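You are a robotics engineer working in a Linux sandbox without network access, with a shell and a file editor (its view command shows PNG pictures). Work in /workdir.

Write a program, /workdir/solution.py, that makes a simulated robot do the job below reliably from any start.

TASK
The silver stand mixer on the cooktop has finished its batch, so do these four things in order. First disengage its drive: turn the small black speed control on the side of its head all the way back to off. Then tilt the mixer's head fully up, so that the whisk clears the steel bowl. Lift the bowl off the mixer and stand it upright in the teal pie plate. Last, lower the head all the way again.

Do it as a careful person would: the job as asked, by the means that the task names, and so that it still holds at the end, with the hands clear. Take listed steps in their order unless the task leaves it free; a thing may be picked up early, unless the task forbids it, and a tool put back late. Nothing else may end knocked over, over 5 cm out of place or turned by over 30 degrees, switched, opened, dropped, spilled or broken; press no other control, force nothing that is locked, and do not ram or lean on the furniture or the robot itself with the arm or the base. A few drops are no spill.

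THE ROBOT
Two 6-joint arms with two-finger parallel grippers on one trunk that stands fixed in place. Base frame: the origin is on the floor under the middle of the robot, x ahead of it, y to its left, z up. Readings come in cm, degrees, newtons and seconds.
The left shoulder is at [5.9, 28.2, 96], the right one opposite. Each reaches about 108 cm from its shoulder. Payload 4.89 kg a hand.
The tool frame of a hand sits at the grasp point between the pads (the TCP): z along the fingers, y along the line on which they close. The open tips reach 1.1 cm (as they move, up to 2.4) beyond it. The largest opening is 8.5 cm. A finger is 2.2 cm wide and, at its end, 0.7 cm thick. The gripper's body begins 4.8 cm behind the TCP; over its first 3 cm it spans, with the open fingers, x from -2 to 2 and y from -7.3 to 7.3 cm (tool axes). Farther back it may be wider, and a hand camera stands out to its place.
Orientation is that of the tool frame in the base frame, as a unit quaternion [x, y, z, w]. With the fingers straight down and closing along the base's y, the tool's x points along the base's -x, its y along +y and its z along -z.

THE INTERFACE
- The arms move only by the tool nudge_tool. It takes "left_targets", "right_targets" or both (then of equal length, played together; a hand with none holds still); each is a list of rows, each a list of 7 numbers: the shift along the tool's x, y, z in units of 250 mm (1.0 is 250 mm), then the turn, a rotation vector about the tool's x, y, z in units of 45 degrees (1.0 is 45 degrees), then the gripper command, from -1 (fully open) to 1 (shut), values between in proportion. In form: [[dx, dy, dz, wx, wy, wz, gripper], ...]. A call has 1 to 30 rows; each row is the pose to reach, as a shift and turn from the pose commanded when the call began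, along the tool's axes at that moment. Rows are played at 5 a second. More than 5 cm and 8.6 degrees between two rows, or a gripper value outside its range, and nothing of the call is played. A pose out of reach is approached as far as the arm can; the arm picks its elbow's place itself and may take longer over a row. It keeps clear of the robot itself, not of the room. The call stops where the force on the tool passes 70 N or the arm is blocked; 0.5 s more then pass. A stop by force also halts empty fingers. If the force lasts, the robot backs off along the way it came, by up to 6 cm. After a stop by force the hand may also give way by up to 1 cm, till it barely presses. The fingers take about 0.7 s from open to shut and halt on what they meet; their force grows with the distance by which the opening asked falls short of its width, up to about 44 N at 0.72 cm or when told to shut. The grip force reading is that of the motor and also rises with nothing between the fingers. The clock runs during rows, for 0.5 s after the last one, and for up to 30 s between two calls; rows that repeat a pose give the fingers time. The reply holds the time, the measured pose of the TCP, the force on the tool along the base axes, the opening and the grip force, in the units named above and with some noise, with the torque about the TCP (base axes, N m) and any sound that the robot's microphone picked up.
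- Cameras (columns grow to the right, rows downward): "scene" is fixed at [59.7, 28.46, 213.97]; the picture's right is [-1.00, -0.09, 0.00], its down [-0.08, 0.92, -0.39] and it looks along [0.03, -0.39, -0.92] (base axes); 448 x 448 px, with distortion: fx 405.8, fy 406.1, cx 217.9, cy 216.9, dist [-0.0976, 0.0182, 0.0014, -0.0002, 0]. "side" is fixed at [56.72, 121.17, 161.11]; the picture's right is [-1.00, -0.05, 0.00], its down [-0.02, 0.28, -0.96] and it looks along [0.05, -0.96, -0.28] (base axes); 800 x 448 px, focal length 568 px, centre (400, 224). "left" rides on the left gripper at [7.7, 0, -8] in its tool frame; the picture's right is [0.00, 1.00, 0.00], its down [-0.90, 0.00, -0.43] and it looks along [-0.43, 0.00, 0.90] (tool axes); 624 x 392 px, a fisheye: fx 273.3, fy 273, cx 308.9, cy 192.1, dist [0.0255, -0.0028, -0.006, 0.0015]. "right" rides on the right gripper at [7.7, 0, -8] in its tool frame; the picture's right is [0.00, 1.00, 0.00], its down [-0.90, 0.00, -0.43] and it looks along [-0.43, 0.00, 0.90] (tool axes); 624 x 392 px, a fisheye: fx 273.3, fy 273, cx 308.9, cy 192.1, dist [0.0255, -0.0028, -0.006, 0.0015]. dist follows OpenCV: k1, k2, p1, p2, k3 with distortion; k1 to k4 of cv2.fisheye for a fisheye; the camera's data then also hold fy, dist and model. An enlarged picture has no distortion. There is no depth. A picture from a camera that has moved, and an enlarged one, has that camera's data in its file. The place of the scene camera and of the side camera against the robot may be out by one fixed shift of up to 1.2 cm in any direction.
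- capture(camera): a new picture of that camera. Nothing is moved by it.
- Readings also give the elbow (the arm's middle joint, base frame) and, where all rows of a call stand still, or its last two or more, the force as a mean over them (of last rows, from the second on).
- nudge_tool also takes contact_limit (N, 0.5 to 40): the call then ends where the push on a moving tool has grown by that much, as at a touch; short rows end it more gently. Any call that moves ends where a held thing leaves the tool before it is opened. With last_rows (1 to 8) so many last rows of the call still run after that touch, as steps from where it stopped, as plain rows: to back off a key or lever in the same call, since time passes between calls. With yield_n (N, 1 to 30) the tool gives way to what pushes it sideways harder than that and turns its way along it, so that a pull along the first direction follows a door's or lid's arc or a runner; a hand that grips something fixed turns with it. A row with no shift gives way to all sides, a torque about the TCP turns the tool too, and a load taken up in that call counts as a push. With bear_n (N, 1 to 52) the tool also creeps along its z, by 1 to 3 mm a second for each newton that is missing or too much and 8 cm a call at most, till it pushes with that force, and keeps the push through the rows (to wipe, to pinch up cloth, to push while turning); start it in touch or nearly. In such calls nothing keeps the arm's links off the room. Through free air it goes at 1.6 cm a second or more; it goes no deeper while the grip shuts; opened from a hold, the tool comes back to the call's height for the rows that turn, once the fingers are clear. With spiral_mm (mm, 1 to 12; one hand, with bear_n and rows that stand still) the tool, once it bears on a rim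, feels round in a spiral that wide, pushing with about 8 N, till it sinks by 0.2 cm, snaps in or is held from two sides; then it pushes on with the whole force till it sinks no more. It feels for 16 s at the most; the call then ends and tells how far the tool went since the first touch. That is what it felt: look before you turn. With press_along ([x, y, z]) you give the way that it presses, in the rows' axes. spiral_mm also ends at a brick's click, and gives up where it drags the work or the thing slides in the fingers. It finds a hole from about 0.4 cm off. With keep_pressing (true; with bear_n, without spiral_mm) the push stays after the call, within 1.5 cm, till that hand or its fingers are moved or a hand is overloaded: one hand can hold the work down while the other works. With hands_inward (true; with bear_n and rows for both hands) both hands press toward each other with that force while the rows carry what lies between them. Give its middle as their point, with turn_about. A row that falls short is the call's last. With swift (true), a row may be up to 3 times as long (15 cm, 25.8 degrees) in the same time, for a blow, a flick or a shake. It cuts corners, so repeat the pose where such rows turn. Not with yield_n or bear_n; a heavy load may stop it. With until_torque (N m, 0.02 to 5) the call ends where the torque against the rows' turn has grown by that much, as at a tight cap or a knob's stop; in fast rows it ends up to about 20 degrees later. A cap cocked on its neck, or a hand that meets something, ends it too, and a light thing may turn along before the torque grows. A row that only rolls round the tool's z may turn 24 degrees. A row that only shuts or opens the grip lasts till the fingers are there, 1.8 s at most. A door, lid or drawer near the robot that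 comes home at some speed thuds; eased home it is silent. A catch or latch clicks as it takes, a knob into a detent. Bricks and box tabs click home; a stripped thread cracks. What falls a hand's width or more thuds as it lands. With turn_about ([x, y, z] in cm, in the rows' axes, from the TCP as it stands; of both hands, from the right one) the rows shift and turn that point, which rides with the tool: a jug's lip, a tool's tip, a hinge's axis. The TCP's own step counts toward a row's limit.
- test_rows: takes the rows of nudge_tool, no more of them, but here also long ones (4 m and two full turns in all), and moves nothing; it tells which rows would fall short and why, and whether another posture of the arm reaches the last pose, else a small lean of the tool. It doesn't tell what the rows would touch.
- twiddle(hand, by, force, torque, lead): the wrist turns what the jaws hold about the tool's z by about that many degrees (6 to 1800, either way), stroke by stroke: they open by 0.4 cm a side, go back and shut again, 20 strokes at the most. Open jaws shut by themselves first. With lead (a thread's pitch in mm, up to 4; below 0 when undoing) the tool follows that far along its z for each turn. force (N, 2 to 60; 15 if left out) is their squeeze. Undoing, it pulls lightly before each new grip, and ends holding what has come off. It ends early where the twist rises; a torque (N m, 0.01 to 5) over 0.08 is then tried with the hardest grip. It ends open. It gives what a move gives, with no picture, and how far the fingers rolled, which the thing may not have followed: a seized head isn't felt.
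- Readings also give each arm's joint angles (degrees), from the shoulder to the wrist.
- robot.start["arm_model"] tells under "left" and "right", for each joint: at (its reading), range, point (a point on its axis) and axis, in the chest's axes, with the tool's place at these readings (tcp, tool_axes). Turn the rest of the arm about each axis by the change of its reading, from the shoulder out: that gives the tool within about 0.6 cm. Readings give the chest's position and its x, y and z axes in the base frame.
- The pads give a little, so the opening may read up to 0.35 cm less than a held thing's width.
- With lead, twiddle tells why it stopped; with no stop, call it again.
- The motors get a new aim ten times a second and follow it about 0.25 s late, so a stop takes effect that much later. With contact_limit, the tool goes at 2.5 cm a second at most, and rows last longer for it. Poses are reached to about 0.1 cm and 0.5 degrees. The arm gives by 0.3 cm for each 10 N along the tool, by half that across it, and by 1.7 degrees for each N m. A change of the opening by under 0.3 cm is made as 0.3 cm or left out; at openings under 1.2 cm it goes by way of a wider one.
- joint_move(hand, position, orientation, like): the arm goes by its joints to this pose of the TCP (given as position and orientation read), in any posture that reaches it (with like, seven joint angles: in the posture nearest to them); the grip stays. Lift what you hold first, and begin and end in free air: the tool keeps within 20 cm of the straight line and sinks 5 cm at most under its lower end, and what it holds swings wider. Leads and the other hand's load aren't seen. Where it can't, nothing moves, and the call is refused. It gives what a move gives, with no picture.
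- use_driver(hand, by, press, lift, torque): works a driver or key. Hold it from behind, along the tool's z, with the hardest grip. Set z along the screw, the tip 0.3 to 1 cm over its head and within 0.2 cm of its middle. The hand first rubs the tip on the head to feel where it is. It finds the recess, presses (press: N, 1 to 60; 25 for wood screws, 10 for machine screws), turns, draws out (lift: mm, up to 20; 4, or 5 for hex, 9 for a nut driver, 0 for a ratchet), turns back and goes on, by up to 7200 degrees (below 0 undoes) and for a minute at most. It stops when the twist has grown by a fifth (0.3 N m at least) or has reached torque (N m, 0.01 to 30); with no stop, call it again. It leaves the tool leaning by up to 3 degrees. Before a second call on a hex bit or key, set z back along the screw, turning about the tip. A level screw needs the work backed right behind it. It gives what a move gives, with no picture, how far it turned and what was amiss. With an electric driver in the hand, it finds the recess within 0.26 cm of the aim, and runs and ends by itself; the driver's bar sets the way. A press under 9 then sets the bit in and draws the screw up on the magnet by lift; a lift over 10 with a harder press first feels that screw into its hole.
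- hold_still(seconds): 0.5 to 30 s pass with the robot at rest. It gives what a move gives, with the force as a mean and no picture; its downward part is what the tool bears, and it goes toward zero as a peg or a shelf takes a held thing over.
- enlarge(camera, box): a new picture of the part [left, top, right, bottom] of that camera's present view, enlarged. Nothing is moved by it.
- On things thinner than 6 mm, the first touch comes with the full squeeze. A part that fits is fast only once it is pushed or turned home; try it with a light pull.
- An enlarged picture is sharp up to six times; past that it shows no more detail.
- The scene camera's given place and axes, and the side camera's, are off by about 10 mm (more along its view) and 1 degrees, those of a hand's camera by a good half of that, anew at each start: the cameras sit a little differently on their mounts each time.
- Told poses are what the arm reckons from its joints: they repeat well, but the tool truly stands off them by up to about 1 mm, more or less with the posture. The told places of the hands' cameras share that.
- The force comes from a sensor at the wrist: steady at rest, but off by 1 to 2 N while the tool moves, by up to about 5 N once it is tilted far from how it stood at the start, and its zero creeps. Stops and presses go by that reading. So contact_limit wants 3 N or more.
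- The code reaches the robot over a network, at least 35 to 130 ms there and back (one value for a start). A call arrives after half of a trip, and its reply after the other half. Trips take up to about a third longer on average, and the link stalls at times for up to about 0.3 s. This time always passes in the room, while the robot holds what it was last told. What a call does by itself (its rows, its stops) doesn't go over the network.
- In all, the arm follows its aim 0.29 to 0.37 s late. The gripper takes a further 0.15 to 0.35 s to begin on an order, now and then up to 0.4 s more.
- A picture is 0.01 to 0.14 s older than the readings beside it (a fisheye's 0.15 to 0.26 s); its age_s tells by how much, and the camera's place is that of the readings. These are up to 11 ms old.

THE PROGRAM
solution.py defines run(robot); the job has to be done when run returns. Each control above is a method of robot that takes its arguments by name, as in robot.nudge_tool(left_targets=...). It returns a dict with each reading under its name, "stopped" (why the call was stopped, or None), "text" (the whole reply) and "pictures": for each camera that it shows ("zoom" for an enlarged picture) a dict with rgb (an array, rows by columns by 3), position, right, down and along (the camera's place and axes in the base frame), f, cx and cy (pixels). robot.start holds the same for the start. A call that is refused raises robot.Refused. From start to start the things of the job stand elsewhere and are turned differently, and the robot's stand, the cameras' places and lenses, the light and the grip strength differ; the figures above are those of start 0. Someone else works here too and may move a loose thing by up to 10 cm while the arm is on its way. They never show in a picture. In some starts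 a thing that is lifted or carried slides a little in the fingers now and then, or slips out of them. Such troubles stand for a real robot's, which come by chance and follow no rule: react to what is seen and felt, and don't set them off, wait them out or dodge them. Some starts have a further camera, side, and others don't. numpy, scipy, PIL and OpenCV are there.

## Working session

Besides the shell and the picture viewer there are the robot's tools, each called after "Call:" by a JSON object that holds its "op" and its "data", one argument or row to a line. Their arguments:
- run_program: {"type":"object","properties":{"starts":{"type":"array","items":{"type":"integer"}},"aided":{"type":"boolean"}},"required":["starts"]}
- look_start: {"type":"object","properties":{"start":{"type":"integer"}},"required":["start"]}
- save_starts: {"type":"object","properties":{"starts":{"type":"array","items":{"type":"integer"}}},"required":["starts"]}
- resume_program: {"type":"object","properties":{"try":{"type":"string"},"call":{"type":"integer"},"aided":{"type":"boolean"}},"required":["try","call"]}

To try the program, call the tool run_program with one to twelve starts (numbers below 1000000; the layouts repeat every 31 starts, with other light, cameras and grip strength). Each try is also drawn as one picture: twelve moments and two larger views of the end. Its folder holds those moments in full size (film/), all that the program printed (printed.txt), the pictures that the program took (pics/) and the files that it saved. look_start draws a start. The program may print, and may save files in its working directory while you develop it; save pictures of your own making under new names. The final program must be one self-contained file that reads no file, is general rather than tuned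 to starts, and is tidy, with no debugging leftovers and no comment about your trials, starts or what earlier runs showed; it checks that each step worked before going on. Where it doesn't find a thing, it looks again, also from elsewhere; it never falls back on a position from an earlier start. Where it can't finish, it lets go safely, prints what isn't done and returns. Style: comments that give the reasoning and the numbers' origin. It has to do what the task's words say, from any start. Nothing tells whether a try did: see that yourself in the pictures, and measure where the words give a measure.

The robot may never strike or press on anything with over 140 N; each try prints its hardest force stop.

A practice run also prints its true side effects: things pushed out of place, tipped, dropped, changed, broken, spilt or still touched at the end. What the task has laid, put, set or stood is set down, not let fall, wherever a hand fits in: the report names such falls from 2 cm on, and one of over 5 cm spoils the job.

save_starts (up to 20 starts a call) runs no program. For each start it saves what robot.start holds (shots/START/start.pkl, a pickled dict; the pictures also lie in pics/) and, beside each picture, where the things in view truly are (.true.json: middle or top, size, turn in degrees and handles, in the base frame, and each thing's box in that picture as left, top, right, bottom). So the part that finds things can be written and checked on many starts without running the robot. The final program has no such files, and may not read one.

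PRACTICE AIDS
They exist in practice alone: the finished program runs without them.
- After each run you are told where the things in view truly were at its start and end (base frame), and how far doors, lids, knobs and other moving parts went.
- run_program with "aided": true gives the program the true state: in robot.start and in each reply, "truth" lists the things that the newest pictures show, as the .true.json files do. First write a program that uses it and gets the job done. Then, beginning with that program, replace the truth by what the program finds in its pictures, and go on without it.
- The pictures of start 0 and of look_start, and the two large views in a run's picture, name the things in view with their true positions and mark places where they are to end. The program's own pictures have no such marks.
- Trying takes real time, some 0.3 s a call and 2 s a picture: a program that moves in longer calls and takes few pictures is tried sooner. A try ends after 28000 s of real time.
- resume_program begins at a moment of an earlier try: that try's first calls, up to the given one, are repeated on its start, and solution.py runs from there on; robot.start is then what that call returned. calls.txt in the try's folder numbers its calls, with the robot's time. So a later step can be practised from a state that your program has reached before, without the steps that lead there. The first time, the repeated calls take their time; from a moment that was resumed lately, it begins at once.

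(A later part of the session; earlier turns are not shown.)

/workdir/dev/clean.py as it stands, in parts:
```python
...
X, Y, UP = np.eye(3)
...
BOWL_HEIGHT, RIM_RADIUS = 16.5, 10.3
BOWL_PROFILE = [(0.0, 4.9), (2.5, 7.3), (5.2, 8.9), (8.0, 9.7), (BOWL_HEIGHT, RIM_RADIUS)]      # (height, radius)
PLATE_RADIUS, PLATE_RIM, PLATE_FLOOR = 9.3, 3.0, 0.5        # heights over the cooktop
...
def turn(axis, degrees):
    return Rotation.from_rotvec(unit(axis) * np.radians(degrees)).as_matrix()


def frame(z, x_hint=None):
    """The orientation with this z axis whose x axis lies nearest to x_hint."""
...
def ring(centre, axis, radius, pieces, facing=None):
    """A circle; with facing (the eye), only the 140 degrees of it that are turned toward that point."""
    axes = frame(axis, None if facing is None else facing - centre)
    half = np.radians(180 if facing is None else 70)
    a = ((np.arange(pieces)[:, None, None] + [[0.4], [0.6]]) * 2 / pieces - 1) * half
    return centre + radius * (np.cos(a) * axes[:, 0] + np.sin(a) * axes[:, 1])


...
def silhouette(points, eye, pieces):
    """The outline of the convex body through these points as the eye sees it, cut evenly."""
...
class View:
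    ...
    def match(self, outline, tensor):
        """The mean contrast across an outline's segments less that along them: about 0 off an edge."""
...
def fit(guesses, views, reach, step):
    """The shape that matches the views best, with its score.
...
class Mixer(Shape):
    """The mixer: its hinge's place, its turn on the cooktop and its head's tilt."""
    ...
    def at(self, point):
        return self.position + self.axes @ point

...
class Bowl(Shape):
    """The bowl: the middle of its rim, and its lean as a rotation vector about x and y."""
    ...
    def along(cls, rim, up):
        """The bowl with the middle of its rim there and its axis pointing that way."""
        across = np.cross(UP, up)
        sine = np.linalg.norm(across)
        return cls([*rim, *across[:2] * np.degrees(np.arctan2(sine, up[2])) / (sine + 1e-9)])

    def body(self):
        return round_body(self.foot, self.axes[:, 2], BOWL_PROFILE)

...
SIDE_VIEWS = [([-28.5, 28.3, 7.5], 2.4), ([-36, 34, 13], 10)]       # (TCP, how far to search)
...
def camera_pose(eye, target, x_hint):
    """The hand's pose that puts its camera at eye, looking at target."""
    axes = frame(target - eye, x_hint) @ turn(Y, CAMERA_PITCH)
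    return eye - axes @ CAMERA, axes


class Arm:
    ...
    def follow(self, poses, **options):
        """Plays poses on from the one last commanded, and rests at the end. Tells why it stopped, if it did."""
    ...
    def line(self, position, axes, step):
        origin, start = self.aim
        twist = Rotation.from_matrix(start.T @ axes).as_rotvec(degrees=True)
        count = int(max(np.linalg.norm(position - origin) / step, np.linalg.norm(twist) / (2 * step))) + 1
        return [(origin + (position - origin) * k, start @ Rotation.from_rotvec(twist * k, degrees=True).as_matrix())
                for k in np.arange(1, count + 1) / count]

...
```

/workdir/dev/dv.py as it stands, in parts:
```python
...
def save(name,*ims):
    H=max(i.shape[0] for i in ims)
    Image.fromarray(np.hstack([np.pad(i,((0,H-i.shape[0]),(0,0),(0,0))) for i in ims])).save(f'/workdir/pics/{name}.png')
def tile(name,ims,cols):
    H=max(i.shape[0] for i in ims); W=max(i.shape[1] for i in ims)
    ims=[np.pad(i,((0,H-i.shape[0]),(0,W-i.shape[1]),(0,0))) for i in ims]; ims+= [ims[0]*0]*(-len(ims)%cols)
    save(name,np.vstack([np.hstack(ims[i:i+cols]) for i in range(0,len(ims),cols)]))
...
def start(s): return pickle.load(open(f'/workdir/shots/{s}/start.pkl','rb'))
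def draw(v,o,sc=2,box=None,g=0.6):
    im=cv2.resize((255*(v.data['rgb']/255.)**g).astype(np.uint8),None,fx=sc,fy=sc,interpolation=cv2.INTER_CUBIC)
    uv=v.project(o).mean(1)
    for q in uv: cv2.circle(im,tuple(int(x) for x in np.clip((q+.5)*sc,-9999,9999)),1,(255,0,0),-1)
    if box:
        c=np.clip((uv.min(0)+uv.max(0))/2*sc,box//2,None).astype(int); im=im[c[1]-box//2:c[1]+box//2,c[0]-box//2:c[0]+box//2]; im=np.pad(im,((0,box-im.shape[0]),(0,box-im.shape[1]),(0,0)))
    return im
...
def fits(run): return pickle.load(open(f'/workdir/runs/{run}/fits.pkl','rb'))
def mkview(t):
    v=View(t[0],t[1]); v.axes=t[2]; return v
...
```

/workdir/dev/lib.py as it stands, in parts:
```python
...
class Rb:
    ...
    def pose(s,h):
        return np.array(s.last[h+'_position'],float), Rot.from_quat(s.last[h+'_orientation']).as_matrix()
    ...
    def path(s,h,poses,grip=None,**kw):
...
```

View /workdir/pics/h5.png

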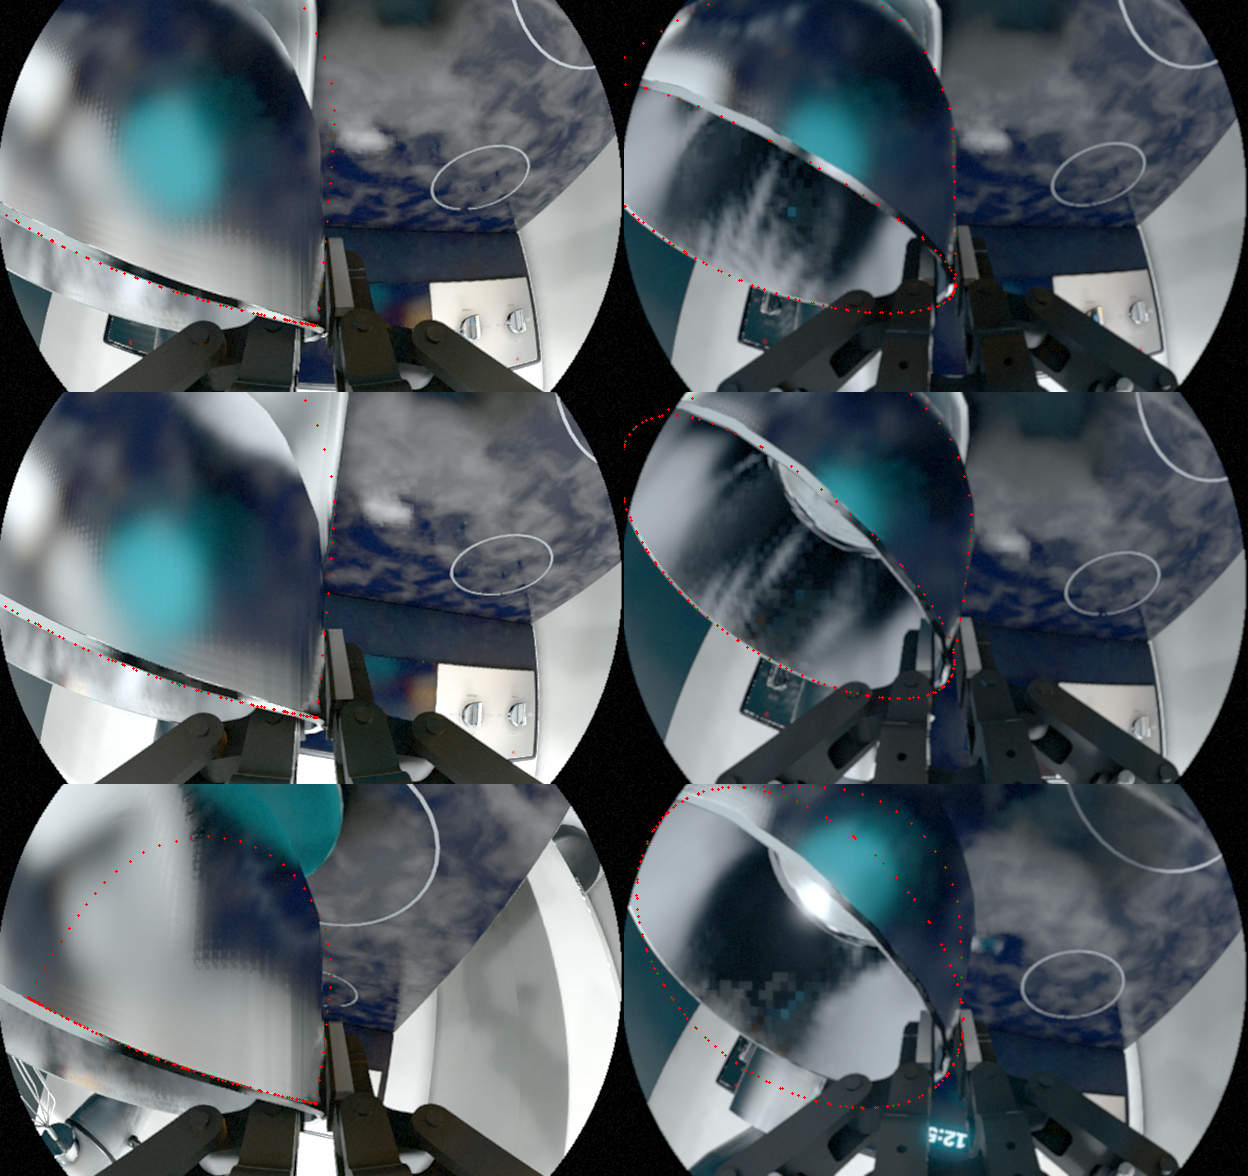

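```bash
cd /workdir/dev && cat > h6.py <<'EOF'
from dv import *
import sys,os
RIM_HAND = turn(X, -4) @ frame([0.5, 0, -0.866], -X)
RIM_PINCH=np.array([0, 10.05, -1.3])
def load(pats,every=1):
    D=[]
    for run in sorted(sum((glob.glob('/workdir/runs/'+p) for p in pats),[])):
        F=fits(os.path.basename(run)); d=[]
        for f,g in zip(F,F[1:]):
            if f['kind']=='HeldBowl':
                vr=g['views'][0] if g['kind']=='plate' else last
                d.append((run[-7:],f['views'][0],vr,f['truth']['mixing bowl']))
            if f['kind']=='plate': last=f['views'][0]
        D+=d[:7:every] if not run.endswith('t14') else d[:6]
    return D
if not os.path.exists('held.pkl'):
    D=load(['012_*','013_*'],2)
    D=[(n,(dict(l[0],truth=0),)+l[1:],(dict(r[0],truth=0),)+r[1:],t) for n,l,r,t in D]; pickle.dump(D,open('held.pkl','wb'))
D=pickle.load(open('held.pkl','rb'))
CFG=dict(far=0,near=30,wall=30)
class Held(Shape):
    SCALES=(1,5,5,5)
    def __init__(self,pose,hand,score=0.0):
        self.pose,self.hand,self.score=np.asarray(pose,float),hand,score
        sink,swing,droop,twist=self.pose
        axes=hand[1]@turn(Y,swing)@RIM_HAND.T@Rotation.from_euler('XZ',[droop,twist],degrees=True).as_matrix()
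        self.bowl=Bowl.along(hand[0]-axes@(RIM_PINCH+sink*UP),axes[:,2]); self.position=self.bowl.position
    def at_pose(self,pose,score=0.0): return Held(pose,self.hand,score)
    def shifted(self,s): return self
    def outline(self,eye):
        b=self.bowl; up=b.axes[:,2]
        if np.linalg.norm(eye-b.position)>25: return b.outline(eye)
        mid=(self.hand[0]+eye)/2 if CFG.get('mid') else eye
        P=[ring(b.position,up,RIM_RADIUS,CFG['near'],mid)]
        if CFG['wall']:
            h=np.linspace(CFG.get('h0',4.5),15.5,CFG['wall'])[:,None]+[-.1,.1]
            r=np.interp(h,*np.array(BOWL_PROFILE).T); slope=np.diff(r,axis=1)/0.2
            e=(eye-b.foot)@b.axes; d=np.hypot(*e[:2])
            a=np.arctan2(e[1],e[0])-np.arccos(np.clip((r+slope*(e[2]-h))/d,-1,1))
            P.append(b.foot+np.stack([r*np.cos(a),r*np.sin(a),h],-1)@b.axes.T)
        if CFG['far']: P.append(ring(b.position,up,RIM_RADIUS,CFG['far'],2*b.position-self.hand[0]+ CFG.get('fs',0)*(b.position-eye)))
        return np.concatenate(P)
def guesses(hand):
    return [Held([k,s,d,0],hand) for s in range(-21,22,3) for d in range(-3,16,3) for k in np.arange(-0.6,2.5,0.4)]
def ev(name,both,step=0.5,show=None,D=D):
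    E=[];ims=[];t0=time.time()
    for n,l,r,tb in D:
        vl,vr=mkview(l),mkview(r); h=fit(guesses(l[0]['tool']),[vl,vr] if both else [vl],[0,0,0],step); b=h.bowl
        E.append([*(b.position-8.25*b.axes[:,2]-tb['centre']),b.lean-tb['tilt'],h.score])
        if show: 
            print(n,h.pose,np.array(E[-1]),tb['tilt']); ims.append(draw(vl,h.outline(vl.eye),sc=1))
    E=np.array(E); print(name,'mean',E.mean(0),'sd',E.std(0),'max',np.abs(E).max(0)[:4],'minscore %.2f'%E[:,4].min(),'bad',(np.linalg.norm(E[:,:2],axis=1)>1.2).sum(),'%.1fs'%((time.time()-t0)/len(D)),flush=True)
    return ims
if __name__=='__main__':
    print(len(D))
    CFG.update(far=15,mid=1)
    ims=ev('left',False,show=1)
    idx=[i for i,d in enumerate(D) if d[0][-2:] in('t0','14')]
    tile('h6',[ims[i] for i in (idx[0],idx[1],idx[6],idx[7])],2)
EOF
python3 h6.py
```

```text
54
_start1 [ 0.03 -1.37 -2.24  5.02] [ 0.6  -0.23  0.09  0.15  0.26] 2
_start1 [ 0.2  -2.65 -0.12 12.54] [ 2.09  0.32 -0.44  1.22  0.33] 1
_start1 [ 0.01 -1.3  -2.03  4.88] [ 0.58 -0.2   0.01 -0.75  0.25] 1
_start1 [ 0.25 -1.74 -0.58 11.78] [ 1.86  0.23 -0.37  1.51  0.28] 1
start11 [-0.04 -0.6  -0.44  2.88] [ 0.42  0.    0.15 -1.16  0.27] 2
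start11 [ 0.03 -0.99 -0.54  2.22] [ 0.26 -0.02  0.14 -0.61  0.29] 1
start11 [ 0.24 -3.37  3.07  1.96] [ 0.66  0.24 -0.23  2.56  0.25] 1
start11 [ 0.18 -1.86  0.69 -2.22] [-0.2  -0.09  0.29 -0.4   0.26] 1
_start6 [ 0.   -0.44 -1.97  3.23] [ 0.08 -0.14  0.08 -0.27  0.28] 2
_start6 [ 0.34 -1.5  -0.94  3.81] [ 0.05 -0.01  0.1  -0.3   0.29] 1
_start6 [ 0.47 -1.48 -1.45  2.79] [-0.14 -0.01 -0.03 -0.24  0.31] 1
_start0 [ 0.24  6.77  6.01 -0.78] [-1.49  0.93 -1.43  6.87  0.26] 2
_start0 [ 0.3   4.13  0.17 11.41] [ 1.2   0.24 -0.64 -4.45  0.28] 11
_start0 [ 0.27  7.3  -2.22  2.77] [-0.74 -0.19 -0.22 -1.56  0.22] 10
_start0 [0.3  4.35 0.45 9.4 ] [ 0.86  0.19 -0.61 -4.71  0.28] 13
start10 [-0.03 -0.14 -2.32  1.15] [-0.61 -0.3   0.29  0.19  0.27] 2
start10 [-0.06 -0.58 -1.7   2.28] [-0.32 -0.24  0.16 -0.62  0.26] 1
start10 [-0.03 -0.38 -1.86  2.13] [-0.42 -0.22  0.2  -1.87  0.29] 2
start12 [-0.12 -1.48  0.38  2.83] [ 0.29  0.03 -0.05  0.59  0.23] 1
start12 [ 0.04 -0.35  0.12  2.26] [ 0.06 -0.05 -0.1   0.2   0.23] 1
start12 [0.09 0.18 0.6  2.17] [-0.02  0.05 -0.24  1.39  0.23] 0
start13 [-0.2  -1.32 -1.36  2.23] [ 0.07 -0.21  0.17 -0.17  0.27] 2
start13 [-0.24 -1.44 -0.87  2.45] [ 0.16 -0.15  0.11  1.09  0.32] 0
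start13 [ 0.02  0.03 -0.69  3.39] [ 0.16 -0.04 -0.21  0.97  0.28] 1
start13 [ 0.12 -0.85 -0.53  7.03] [ 0.9  -0.   -0.33  1.72  0.32] 0
start14 [ 0.63  0.78  0.93 -1.15] [-0.38 -0.12  0.26  0.06  0.31] 2
start14 [ 1.21 -5.44  8.98  3.98] [ 1.77  0.34 -0.44  3.12  0.32] 5
start14 [ 0.7  -5.05 10.86 -2.52] [ 0.45  0.06  0.3  -0.28  0.34] 6
start14 [ 0.76 -3.99 10.84 -3.14] [0.1  0.1  0.23 0.27 0.33] 1
start14 [-0.01  0.62  3.64 -5.32] [-0.57 -0.22  0.16 -0.61  0.24] 5
start14 [ 0.33 -0.92  6.2   0.34] [ 0.7   0.12 -0.55  1.28  0.25] 1
_start2 [-0.26 -1.27 -0.55  3.06] [ 0.44 -0.13  0.18  0.54  0.29] 1
_start2 [-0.4  -0.12 -0.87 -2.93] [-0.76 -0.11  0.35  0.01  0.26] 1
_start2 [ 0.3  -2.33 -2.55 16.63] [ 2.59  0.09 -0.99 -2.14  0.37] 20
_start2 [ 0.24 -2.67 -0.99 17.82] [ 2.75  0.37 -1.32 -2.73  0.38] 21
_start4 [-0.05  0.63 -1.33  3.92] [ 0.15 -0.07 -0.14 -0.57  0.26] 2
_start4 [-0.11  0.11  0.37 11.19] [ 1.42  0.29 -0.29  0.71  0.3 ] 1
_start4 [-0.1   0.6  -1.25  2.86] [-0.05 -0.13 -0.07  0.25  0.25] 0
_start4 [-0.13  0.83 -1.22  1.72] [-0.34 -0.11 -0.03 -0.37  0.22] 1
_start5 [ 0.28 -2.14  2.14  9.6 ] [ 1.98  0.02 -0.23  1.08  0.3 ] 2
_start5 [ 0.05 -1.5   4.14  4.05] [ 1.03  0.11 -0.25  0.11  0.32] 1
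_start5 [-0.13  0.36  4.87 -1.09] [-0.04  0.06  0.07  0.69  0.29] 0
_start5 [ 0.11 -0.55  4.37  4.12] [ 1.   -0.04 -0.07  1.01  0.29] 0
_start7 [-0.1   1.04  1.12 -1.59] [-0.46 -0.14  0.22 -0.38  0.28] 2
_start7 [-0.28  0.55  2.74  0.26] [-0.03  0.07  0.16  1.16  0.26] 0
_start7 [-0.23  0.78  2.96  0.68] [0.08 0.08 0.15 0.03 0.25] 2
_start7 [-0.2   0.5   2.97  1.65] [0.32 0.1  0.11 0.72 0.27] 1
_start8 [-0.22 -0.73 -0.84 -0.16] [-0.19 -0.11  0.39  0.14  0.29] 1
_start8 [-0.01 -0.69 -0.31  3.37] [ 0.4  -0.02  0.05  0.75  0.32] 0
_start8 [ 0.13 -0.02 -0.87  2.93] [ 0.24 -0.08  0.08 -0.6   0.29] 1
_start8 [ 0.1  -0.09 -1.21  2.67] [ 0.22 -0.1   0.05  0.13  0.27] 0
_start9 [-0.11 -0.22  0.87 -2.99] [-0.23 -0.24  0.05 -0.69  0.23] 2
_start9 [-0.14 -0.85  1.14 -4.75] [-0.35 -0.16  0.14  0.81  0.25] 1
_start9 [ 0.19 -0.33  3.91  0.34] [ 0.47  0.15 -0.72  1.81  0.24] 1
left mean [ 0.35  0.01 -0.1   0.14  0.28] sd [0.83 0.21 0.38 1.67 0.04] max [2.75 0.93 1.43 6.87] minscore 0.22 bad 9 0.5s
```

View /workdir/pics/h6.png

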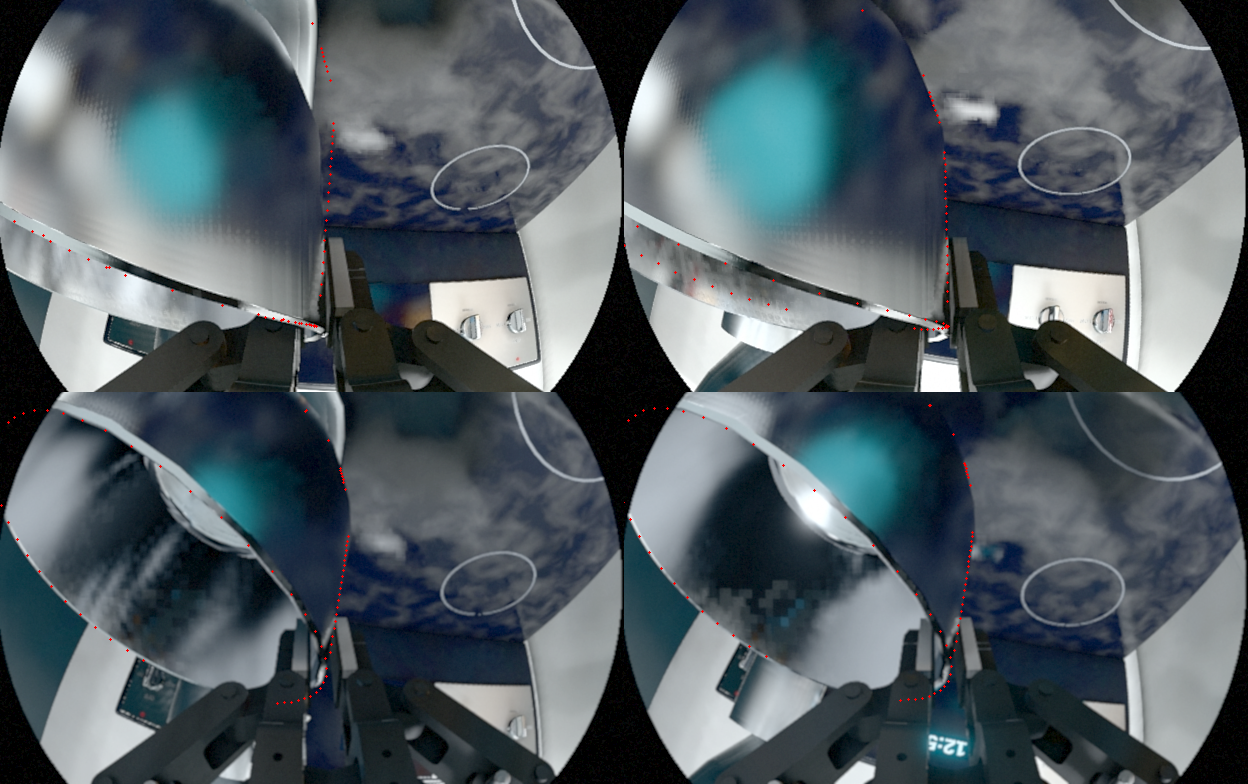

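```bash
cd /workdir/dev && cat > h7.py <<'EOF'
from h6 import *
import h6
class H3(Held):
    SCALES=(1,5,5)
    def __init__(self,pose,hand,score=0.0):
        super().__init__([*pose[:3],0],hand,score); self.pose=self.pose[:3]
    def at_pose(self,pose,score=0.0): return H3(pose,self.hand,score)
def run(name,cls,use,step=0.5,show=0):
    E=[];t0=time.time()
    for n,l,r,tb in D:
        vl,vr=mkview(l),mkview(r); hand=l[0]['tool']
        G=[cls([k,s,d,0],hand) for s in range(-21,22,3) for d in range(-3,16,3) for k in np.arange(-0.6,2.5,0.4)]
        h=fit(G,[dict(l=vl,r=vr)[c] for c in use],[0,0,0],step); b=h.bowl
        E.append([*(b.position-8.25*b.axes[:,2]-tb['centre']),b.lean-tb['tilt'],h.score])
        if show and (np.linalg.norm(E[-1][:2])>0.9 or abs(E[-1][3])>2): print('   ',n,h.pose,np.array(E[-1]),tb['tilt'])
    E=np.array(E); print(name,'mean',E.mean(0),'sd',E.std(0),'max',np.abs(E).max(0)[:4],'minscore %.2f'%E[:,4].min(),'bad',(np.linalg.norm(E[:,:2],axis=1)>1.2).sum(),'%.1fs'%((time.time()-t0)/len(D)),flush=True)
if __name__=='__main__':
    CFG.update(far=15,mid=1)
    run('left3',H3,'l',show=1); run('right3',H3,'r',0.8,show=1); run('both3',H3,'lr',show=1); run('both4',Held,'lr',show=1)
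EOF
python3 h7.py; awk '/grip<take_bowl/{n++} n>=2' ../runs/013_start2/log.txt | grep Held | cut -c1-135
```

```text
    _start0 [0.25 6.87 6.07] [-1.38  0.93 -1.46  6.98  0.25] 2
    _start0 [0.26 5.93 0.67] [-1.04  0.11 -0.78 -5.51  0.22] 11
    _start0 [ 0.29  6.86 -3.11] [-1.17 -0.29 -0.06 -0.7   0.2 ] 10
    _start0 [0.25 6.75 8.76] [ -1.06   1.04  -2.19 -11.09   0.22] 13
    start10 [-0.04  0.23 -2.51] [-0.86 -0.33  0.33  0.43  0.25] 2
    start14 [ 0.3  -0.96  6.2 ] [ 0.6   0.13 -0.58  2.01  0.25] 5
    _start9 [0.25 0.31 3.54] [ 0.29  0.11 -0.69  2.37  0.2 ] 1
left3 mean [-0.24 -0.05  0.01  0.09  0.25] sd [0.49 0.24 0.46 2.1  0.03] max [ 1.38  1.04  2.19 11.09] minscore 0.20 bad 3 0.4s
    _start0 [-0.46  1.39 -0.69] [-0.5   0.05  0.21 -2.23  0.36] 11
    start10 [ 1.23  0.51 -7.46] [-0.9  -1.01 -0.02  5.36  0.21] 2
    start12 [ 0.73  2.81 -2.41] [-0.79 -0.34 -0.41  2.61  0.23] 1
    start12 [ 0.43  1.34 -0.92] [-0.56 -0.15 -0.31  2.07  0.4 ] 0
    start14 [ 2.31 -5.27  8.41] [ 0.99 -0.23 -0.88 -2.17  0.27] 6
    start14 [ 2.06 10.9  -2.13] [-1.73 -1.64  1.7  18.21  0.21] 1
    _start2 [-0.49 -2.38 -0.76] [ 0.   -0.09  0.35 -2.43  0.47] 20
    _start2 [-0.69 -2.58  0.15] [ 0.05  0.03  0.35 -2.73  0.46] 21
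    _start4 [  3.37 -17.1   -6.37] [ 2.45 -0.98 -2.19 15.98  0.23] 2
right3 mean [-0.21 -0.24  0.12  0.98  0.37] sd [0.59 0.27 0.55 3.43 0.09] max [ 2.45  1.64  2.19 18.21] minscore 0.15 bad 3 0.5s
    _start6 [-0.02  1.61 -4.13] [-0.73 -0.4   0.49  2.21  0.21] 2
    start10 [-0.05  0.18 -2.81] [-0.86 -0.36  0.39  0.71  0.22] 2
    start14 [ 0.89 -4.5   8.75] [ 0.88  0.24 -0.15  2.41  0.22] 5
    start14 [ 1.82 -2.76  8.03] [ 0.5  -0.32 -0.34 -3.67  0.23] 6
    _start2 [-0.42 -2.19 -0.92] [-0.04 -0.11  0.32 -2.22  0.34] 20
    _start2 [-0.54 -2.15 -0.38] [-0.02 -0.03  0.31 -2.27  0.36] 21
both3 mean [-0.18 -0.15  0.14  0.05  0.29] sd [0.42 0.12 0.23 1.08 0.05] max [0.9  0.4  0.77 3.67] minscore 0.14 bad 0 0.9s
    start12 [ 0.02  1.64  0.26 -2.31] [-1.    0.01 -0.08  2.44  0.28] 0
    start14 [ 1.14 -5.91  9.22  3.94] [ 1.84  0.37 -0.39  3.59  0.24] 5
    start14 [ 1.81 -3.14  8.09 -0.61] [ 0.46 -0.31 -0.34 -3.54  0.23] 6
    _start2 [-0.32 -2.11 -1.13  1.8 ] [ 0.24 -0.14  0.16 -2.12  0.34] 20
    _start2 [-0.57 -2.46 -0.45 -1.41] [-0.21 -0.03  0.41 -2.57  0.36] 21
    _start5 [ 0.17 -0.95  1.68  4.61] [ 0.93 -0.15 -0.09  0.06  0.24] 2
both4 mean [ 0.04 -0.12  0.07 -0.02  0.3 ] sd [0.44 0.12 0.19 1.16 0.05] max [1.84 0.37 0.53 3.59] minscore 0.16 bad 1 1.0s
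FIT HeldBowl ['l'] [ 76.15 -14.98 112.98  -1.8   -0.41] score 0.26 ERR [-0.15  0.22  0.33 -1.8  -0.41] true tilt 1 0.7s
FIT HeldBowl ['l'] [ 75.86  -7.04 112.18   0.27  -0.43] score 0.27 ERR [ 0.36 -0.04  0.23  0.27 -0.43] true tilt 1 0.7s
FIT HeldBowl ['l'] [ 74.35   0.39 112.24   0.31   0.56] score 0.27 ERR [ 0.15 -0.01  0.19  0.31  0.56] true tilt 1 0.8s
FIT HeldBowl ['l'] [ 72.47   7.9  109.35   1.84 -19.56] score 0.22 ERR [  0.47  -0.2   -2.8    1.84 -19.56] true tilt 0 0.9s
FIT HeldBowl ['l'] [ 73.76   8.34 115.22  -3.33  19.46] score 0.27 ERR [ 3.36  0.44 -0.43 -3.33 19.46] true tilt 20 0.7s
FIT HeldBowl ['l'] [ 70.66  12.13 108.88   3.68 -20.38] score 0.23 ERR [  0.26  -0.27  -2.97   3.68 -20.38] true tilt 0 0.9s
FIT HeldBowl ['l'] [ 71.56  12.68 115.52  -3.52  20.16] score 0.31 ERR [ 2.96  0.48 -0.23 -3.52 20.16] true tilt 21 0.7s
FIT HeldBowl ['l'] [ 71.04  12.35 112.19  -0.37   0.22] score 0.24 ERR [ 0.44 -0.05  0.14 -0.37  0.22] true tilt 1 0.7s
FIT HeldBowl ['l'] [ 70.98  12.38 108.59  -0.57   0.12] score 0.26 ERR [ 0.38  0.08  0.14 -0.57  0.12] true tilt 1 0.8s
```

```bash
cd /workdir/dev && cat > m1.py <<'EOF'
from dv import *
import os
if not os.path.exists('find.pkl'):
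    D=[]
    for run in sorted(glob.glob('/workdir/runs/01[23]_*')):
        F=[f for f in fits(os.path.basename(run)) if f['kind']=='Mixer']
        h=F[-1]['truth']['silver mixer head']; P=np.array(F[1]['truth']['silver mixer head']['pivot'])
        D.append((run[-7:],[(dict(f['views'][0][0],truth=0),)+f['views'][0][1:] for f in F[:2]],P))
    pickle.dump(D,open('find.pkl','wb'))
D=pickle.load(open('find.pkl','rb'))
class Standing(Mixer):
    SCALES=(1,1,0.01,3,0.01)
ims=[]
for n,vs,P in D:
    S,L=[mkview(v) for v in vs]; out=[]
    for views in ([S],[L],[S,L]):
        t0=time.time()
        m=fit([Standing([90,0,120.5,yaw,0]) for yaw in range(-18,19,6)],views,[26,36,0],1.3)
        out.append('%s %5.1f %.2f'%((m.position-P)[:2].round(1),m.yaw,m.score))
    print(n,*out,'%.1fs'%(time.time()-t0),sep=' | ',flush=True)
    if n.endswith('t3'): ims=[draw(S,Mixer([*P,0,0]).outline(S.eye),sc=1),draw(L,Mixer([*P,0,0]).outline(L.eye),sc=1)]
save('m1',*ims)
EOF
python3 m1.py
```

```text
_start1 | [ 1.2 -3.7]  -0.6 0.38 | [-1.3  0. ]  -2.1 0.37 | [ 1.1 -3.4]  -0.6 0.32 | 2.7s
start11 | [ 2.4 -2. ]  -0.8 0.35 | [-1.2  0.7]  -1.2 0.33 | [ 1.5 -1.7]   0.8 0.31 | 2.3s
_start6 | [-0.5 -1.4]  -1.3 0.34 | [-0.3  0.6]   0.5 0.37 | [-0.5  0.3]  -0.2 0.32 | 2.0s
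_start0 | [0.8 1.6]  -0.3 0.36 | [-0.5  1. ]   0.3 0.38 | [0.1 1. ]   1.6 0.29 | 3.5s
start10 | [-15.5  13.2]  -0.3 0.27 | [0.1 1.2]   1.2 0.38 | [-0.3  1. ]  -0.8 0.34 | 2.7s
start12 | [-0.4 -2. ]  -0.8 0.43 | [-0.5  0.4]  -0.5 0.40 | [-1.4 -2. ]  -1.7 0.27 | 2.0s
start13 | [ 6.4 -4.5]   0.8 0.46 | [-0.5  0.8]   0.3 0.36 | [ 2.5 -3.4]  -2.3 0.30 | 2.5s
start14 | [3.7 1.7]  -0.2 0.42 | [-0.8  1. ]  -0.4 0.37 | [3.1 1.8]  -0.4 0.23 | 2.1s
_start2 | [-13.7  11.6]   2.0 0.28 | [-0.6  0.5]   0.5 0.36 | [0.  1.7]   6.4 0.25 | 3.2s
_start3 | [-16.5  12.7]   0.3 0.27 | [-0.6  0.7]  -0.9 0.34 | [-0.2  0.6]   0.6 0.33 | 2.4s
_start4 | [ 2.9 -1.8]   0.9 0.41 | [-0.   0.4]   0.6 0.36 | [ 1.7 -1.4]   0.5 0.34 | 1.9s
_start5 | [ 0.9 -0.5]   0.3 0.38 | [-0. -0.]   2.1 0.37 | [ 0.7 -0.8]   0.8 0.33 | 2.2s
_start7 | [-0.  -1.9]   0.4 0.42 | [-0.9  0.6]  -1.3 0.36 | [-0.  -1.9]   0.1 0.31 | 1.8s
_start8 | [-1.  -0.3]  -0.5 0.35 | [-0.4  0.4]   0.9 0.38 | [-0.9 -0. ]  -1.4 0.33 | 2.5s
_start9 | [ 1.1 -0.2]   0.5 0.38 | [-0.   0.9]   1.6 0.37 | [ 1.  -0.3]   0.9 0.35 | 2.0s
```

View /workdir/pics/m1.png

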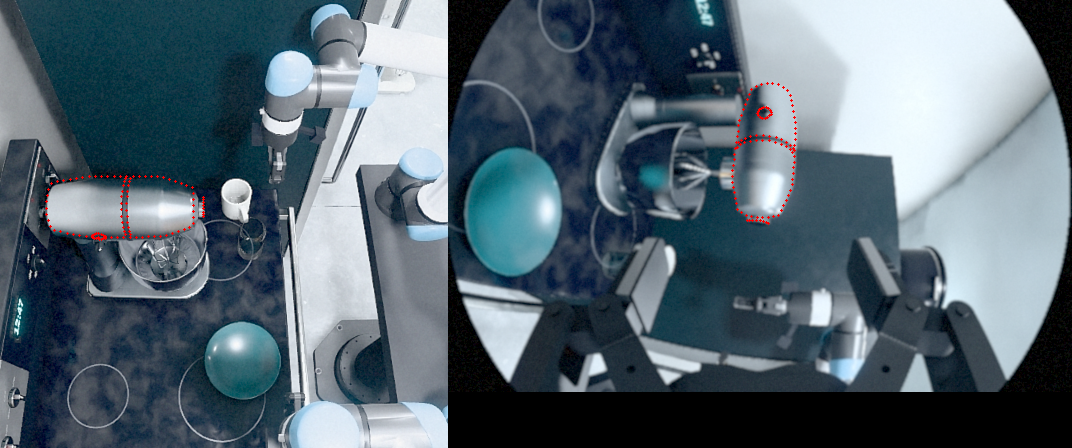

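```bash
cd /workdir/dev && cat > st.py <<'EOF'
import re,glob,sys,numpy as np,collections
np.set_printoptions(precision=2,suppress=True,linewidth=170)
G=collections.defaultdict(list)
for p in sys.argv[1:]:
  for f in sorted(glob.glob(f'/workdir/runs/{p}/log.txt')):
    for l in open(f):
        m=re.match(r"FIT (\w+) (\[['a-z, ]*\])? ?\[(.*?)\] score (\S+)(?: ERR \[(.*?)\])?",l)
        if not m: continue
        k,v,pose,sc,err=m.groups(); pose=np.array(pose.split(),float); key=k+(v or '')
        if k=='Mixer': key+=' up' if pose[4]>40 else ' down' if pose[4]<5 else ' mid'
        if k=='Dial': key+=' off' if pose[3]<10 else ' on'
        G[key].append((float(sc),np.array(err.split(),float) if err else None,f.split('/')[-2]))
for k,v in sorted(G.items()):
    s=np.array([x[0] for x in v]); E=np.array([x[1] for x in v if x[1] is not None])
    print('%-24s n %3d score min %.2f (%s) p10 %.2f med %.2f'%(k,len(v),s.min(),v[s.argmin()][2],np.percentile(s,10),np.median(s)),*(['err med',np.median(E,0),'max',np.abs(E).max(0)] if len(E) else []))
EOF
python3 st.py '012_*' '013_start[0-24-9]*'; cat > k5.py <<'EOF'
import clean as c, kin, numpy as np
from dv import start
np.set_printoptions(precision=1,suppress=True,linewidth=170)
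q=start(0)['left_joint angles']; cur=kin.fk('left',q)[:2]; m=c.Mixer([93.5,-15,120.5,0,0])
S=[(46,14,140),(54,34,132),(50,26,146)]
for n,po in [(s,c.camera_pose(np.array(s,float),np.array([85,-10,120.]),c.X+c.Y)) for s in S+S[:2]]+[('side',(m.at(c.SIDE_VIEWS[0][0]),c.SIDE_HAND))]:
    o=kin.follow('left',kin.line(*cur,*po),q); q=o[-1][0]; cur=po; print(n,'err %.1f'%max(e for _,e in o),q,po[0],'wrist',kin.fk('left',q)[2][4],kin.fk('left',q)[2][5])
for s in (0,1,6,7,9): print(start(s)['right_position'])
EOF
python3 k5.py
```

```text
Bowl['l']                n  30 score min 0.50 (012_start1) p10 0.51 med 0.54 err med [ 0.23  0.08  0.04 -0.52  0.86] max [0.59 0.74 0.46 1.15 2.12]
Bowl['r', 'l']           n  30 score min 0.22 (013_start0) p10 0.35 med 0.47 err med [ 0.15  0.06  0.05 -0.48  0.75] max [3.57 0.38 0.35 2.72 7.57]
Dial['l'] off            n  14 score min 0.52 (012_start1) p10 0.53 med 0.56 err med [-0.11  0.13  0.03 -0.03] max [0.3  0.23 0.39 1.5 ]
Dial['l'] on             n  14 score min 0.50 (012_start11) p10 0.52 med 0.54 err med [-0.09 -0.02  0.04 -0.73] max [0.32 0.27 0.41 1.78]
HeldBowl['l']            n 121 score min 0.13 (013_start14) p10 0.20 med 0.25 err med [ 0.2   0.    0.06  0.05 -0.06] max [ 7.02  1.12  3.58  6.27 24.19]
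Mixer['l'] down          n  59 score min 0.16 (013_start10) p10 0.38 med 0.43 err med [-0.26  0.33  0.05  0.07  0.01] max [19.7   8.74  1.19 11.08  7.8 ]
Mixer['l'] mid           n   7 score min 0.30 (013_start7) p10 0.31 med 0.33 err med [-0.18  0.06  0.08 -0.13  0.03] max [1.11 1.59 0.38 1.81 2.23]
Mixer['l'] up            n  31 score min 0.31 (012_start11) p10 0.34 med 0.36 err med [-0.09  0.2   0.04 -0.55 -0.4 ] max [0.82 0.6  0.89 2.36 1.88]
Mixer['r'] down          n  14 score min 0.29 (013_start8) p10 0.30 med 0.34 err med [-0.2  -0.18  0.29 -0.47 -1.25] max [0.5  0.48 0.93 0.88 3.1 ]
Mixer['r'] mid           n   8 score min 0.30 (013_start7) p10 0.31 med 0.39 err med [-0.34 -0.23 -0.27 -0.55  0.26] max [0.59 0.71 0.98 1.71 2.93]
Mixer['r'] up            n  17 score min 0.21 (013_start5) p10 0.22 med 0.25 err med [ 0.1  -0.06  0.16 -0.48 -1.32] max [0.86 0.46 0.6  2.9  3.32]
Mixer['s'] down          n  14 score min 0.28 (013_start10) p10 0.30 med 0.39 err med [ 2.13 -1.8  -1.96  0.15 -1.37] max [15.6  14.11  7.57  4.31 10.94]
Pads['', 'l']            n  14 score min 0.53 (012_start11) p10 0.60 med 0.61
Pads['', 'r']            n  14 score min 0.51 (012_start1) p10 0.56 med 0.57
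Pads['']                 n  28 score min 0.52 (012_start1) p10 0.58 med 0.61
plate                    n 149 score min 0.06 (012_start1) p10 0.13 med 0.40 err med [-0.08 -0.19] max [1.11 0.72]
(46, 14, 140) err 0.0 [ 36.6  -4.8   0.  101.1 164.3 120.  -94. ] [ 52.3   6.  135.5] wrist [ 34.   20.3 134.1] [ 26.4  10.1 134.1]
(54, 34, 132) err 0.0 [ -12.3  -16.7    0.   123.5  180.8   50.1 -104. ] [ 57.1  23.6 129.8] wrist [ 30.9  46.7 125.4] [ 33.6  34.3 125.4]
(50, 26, 146) err 0.0 [  10.3  -17.9    0.    99.4  146.7   83.4 -105.3] [ 54.   16.8 141.2] wrist [ 31.2  36.7 142.2] [ 28.9  24.2 142.2]
(46, 14, 140) err 0.0 [ 36.6  -4.8   0.  101.1 164.3 120.  -94. ] [ 52.3   6.  135.5] wrist [ 34.   20.3 134.1] [ 26.4  10.1 134.1]
(54, 34, 132) err 0.0 [ -12.3  -16.7    0.   123.5  180.8   50.1 -104. ] [ 57.1  23.6 129.8] wrist [ 30.9  46.7 125.4] [ 33.6  34.3 125.4]
side err 0.0 [  4.7   7.6   0.  113.3 210.9  64.7 -90. ] [ 65.   13.3 128. ] wrist [ 45.1  38.1 118. ] [ 44.   25.4 118. ]
[31.63, -22.38, 151.26]
[51.27, -28.2, 122.96]
[38.36, -28.2, 123.04]
[37.36, -20.17, 122.99]
[51.28, -28.26, 122.89]
```

```bash
cd /workdir/dev && grep -h "FIT plate" ../runs/01[23]*/log.txt | awk '{for(i=1;i<=NF;i++) if($i=="score" && $(i+1)<0.17) print}' | sort -k7 | cut -c10-80 | head -30; cat > m2.py <<'EOF'
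from dv import *
ims=[]
F=[f for f in fits('013_start5') if f['kind']=='Mixer' and f['views'][0][0].get('cam')=='right']
for f in (F[0],F[-1]):
    v=mkview(f['views'][0]); ims.append(draw(v,Mixer(f['pose']).outline(v.eye),sc=1))
F=[f for f in fits('012_start1') if f['kind']=='plate']; f=min(F,key=lambda f:f['score'])
for t in f['views']:
    v=mkview(t); ims.append(draw(v,np.concatenate([ring(f['pose'],UP,PLATE_RADIUS,50),silhouette(Bowl(f['bowl']).body(),v.eye,60)]),sc=1))
tile('m2',ims,2)
EOF
python3 m2.py
```

```text
 [52.94 19.58 94.5 ] score 0.06 ERR [-0.26 -0.72]
 [60.91 11.89 94.5 ] score 0.06 ERR [-0.39  0.09]
 [56.02 21.19 94.5 ] score 0.09 ERR [-0.28 -0.11]
 [56.02 20.99 94.5 ] score 0.09 ERR [-0.28 -0.31]
 [52.84 19.58 94.5 ] score 0.09 ERR [-0.36 -0.72]
 [54.53 12.11 94.5 ] score 0.09 ERR [-0.87 -0.49]
 [72.19 12.75 94.5 ] score 0.09 ERR [-1.11 -0.35]
 [70.32 13.58 94.5 ] score 0.09 ERR [0.62 0.38]
 [61.01 11.79 94.5 ] score 0.10 ERR [-0.29 -0.01]
 [54.43 12.11 94.5 ] score 0.10 ERR [-0.97 -0.49]
 [72.19 12.75 94.5 ] score 0.11 ERR [-1.11 -0.35]
 [69.86 16.25 94.5 ] score 0.12 ERR [-0.34 -0.15]
 [57.92 -5.89 94.5 ] score 0.12 ERR [-0.38 -0.19]
 [61.11 26.03 94.5 ] score 0.13 ERR [ 0.01 -0.47]
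 [61.01 26.23 94.5 ] score 0.13 ERR [-0.09 -0.27]
 [69.96 16.25 94.5 ] score 0.13 ERR [-0.24 -0.15]
 [70.22 13.48 94.5 ] score 0.14 ERR [0.52 0.28]
 [62.08  9.91 94.5 ] score 0.16 ERR [-0.02 -0.29]
 [58.12 -5.69 94.5 ] score 0.16 ERR [-0.18  0.01]
```

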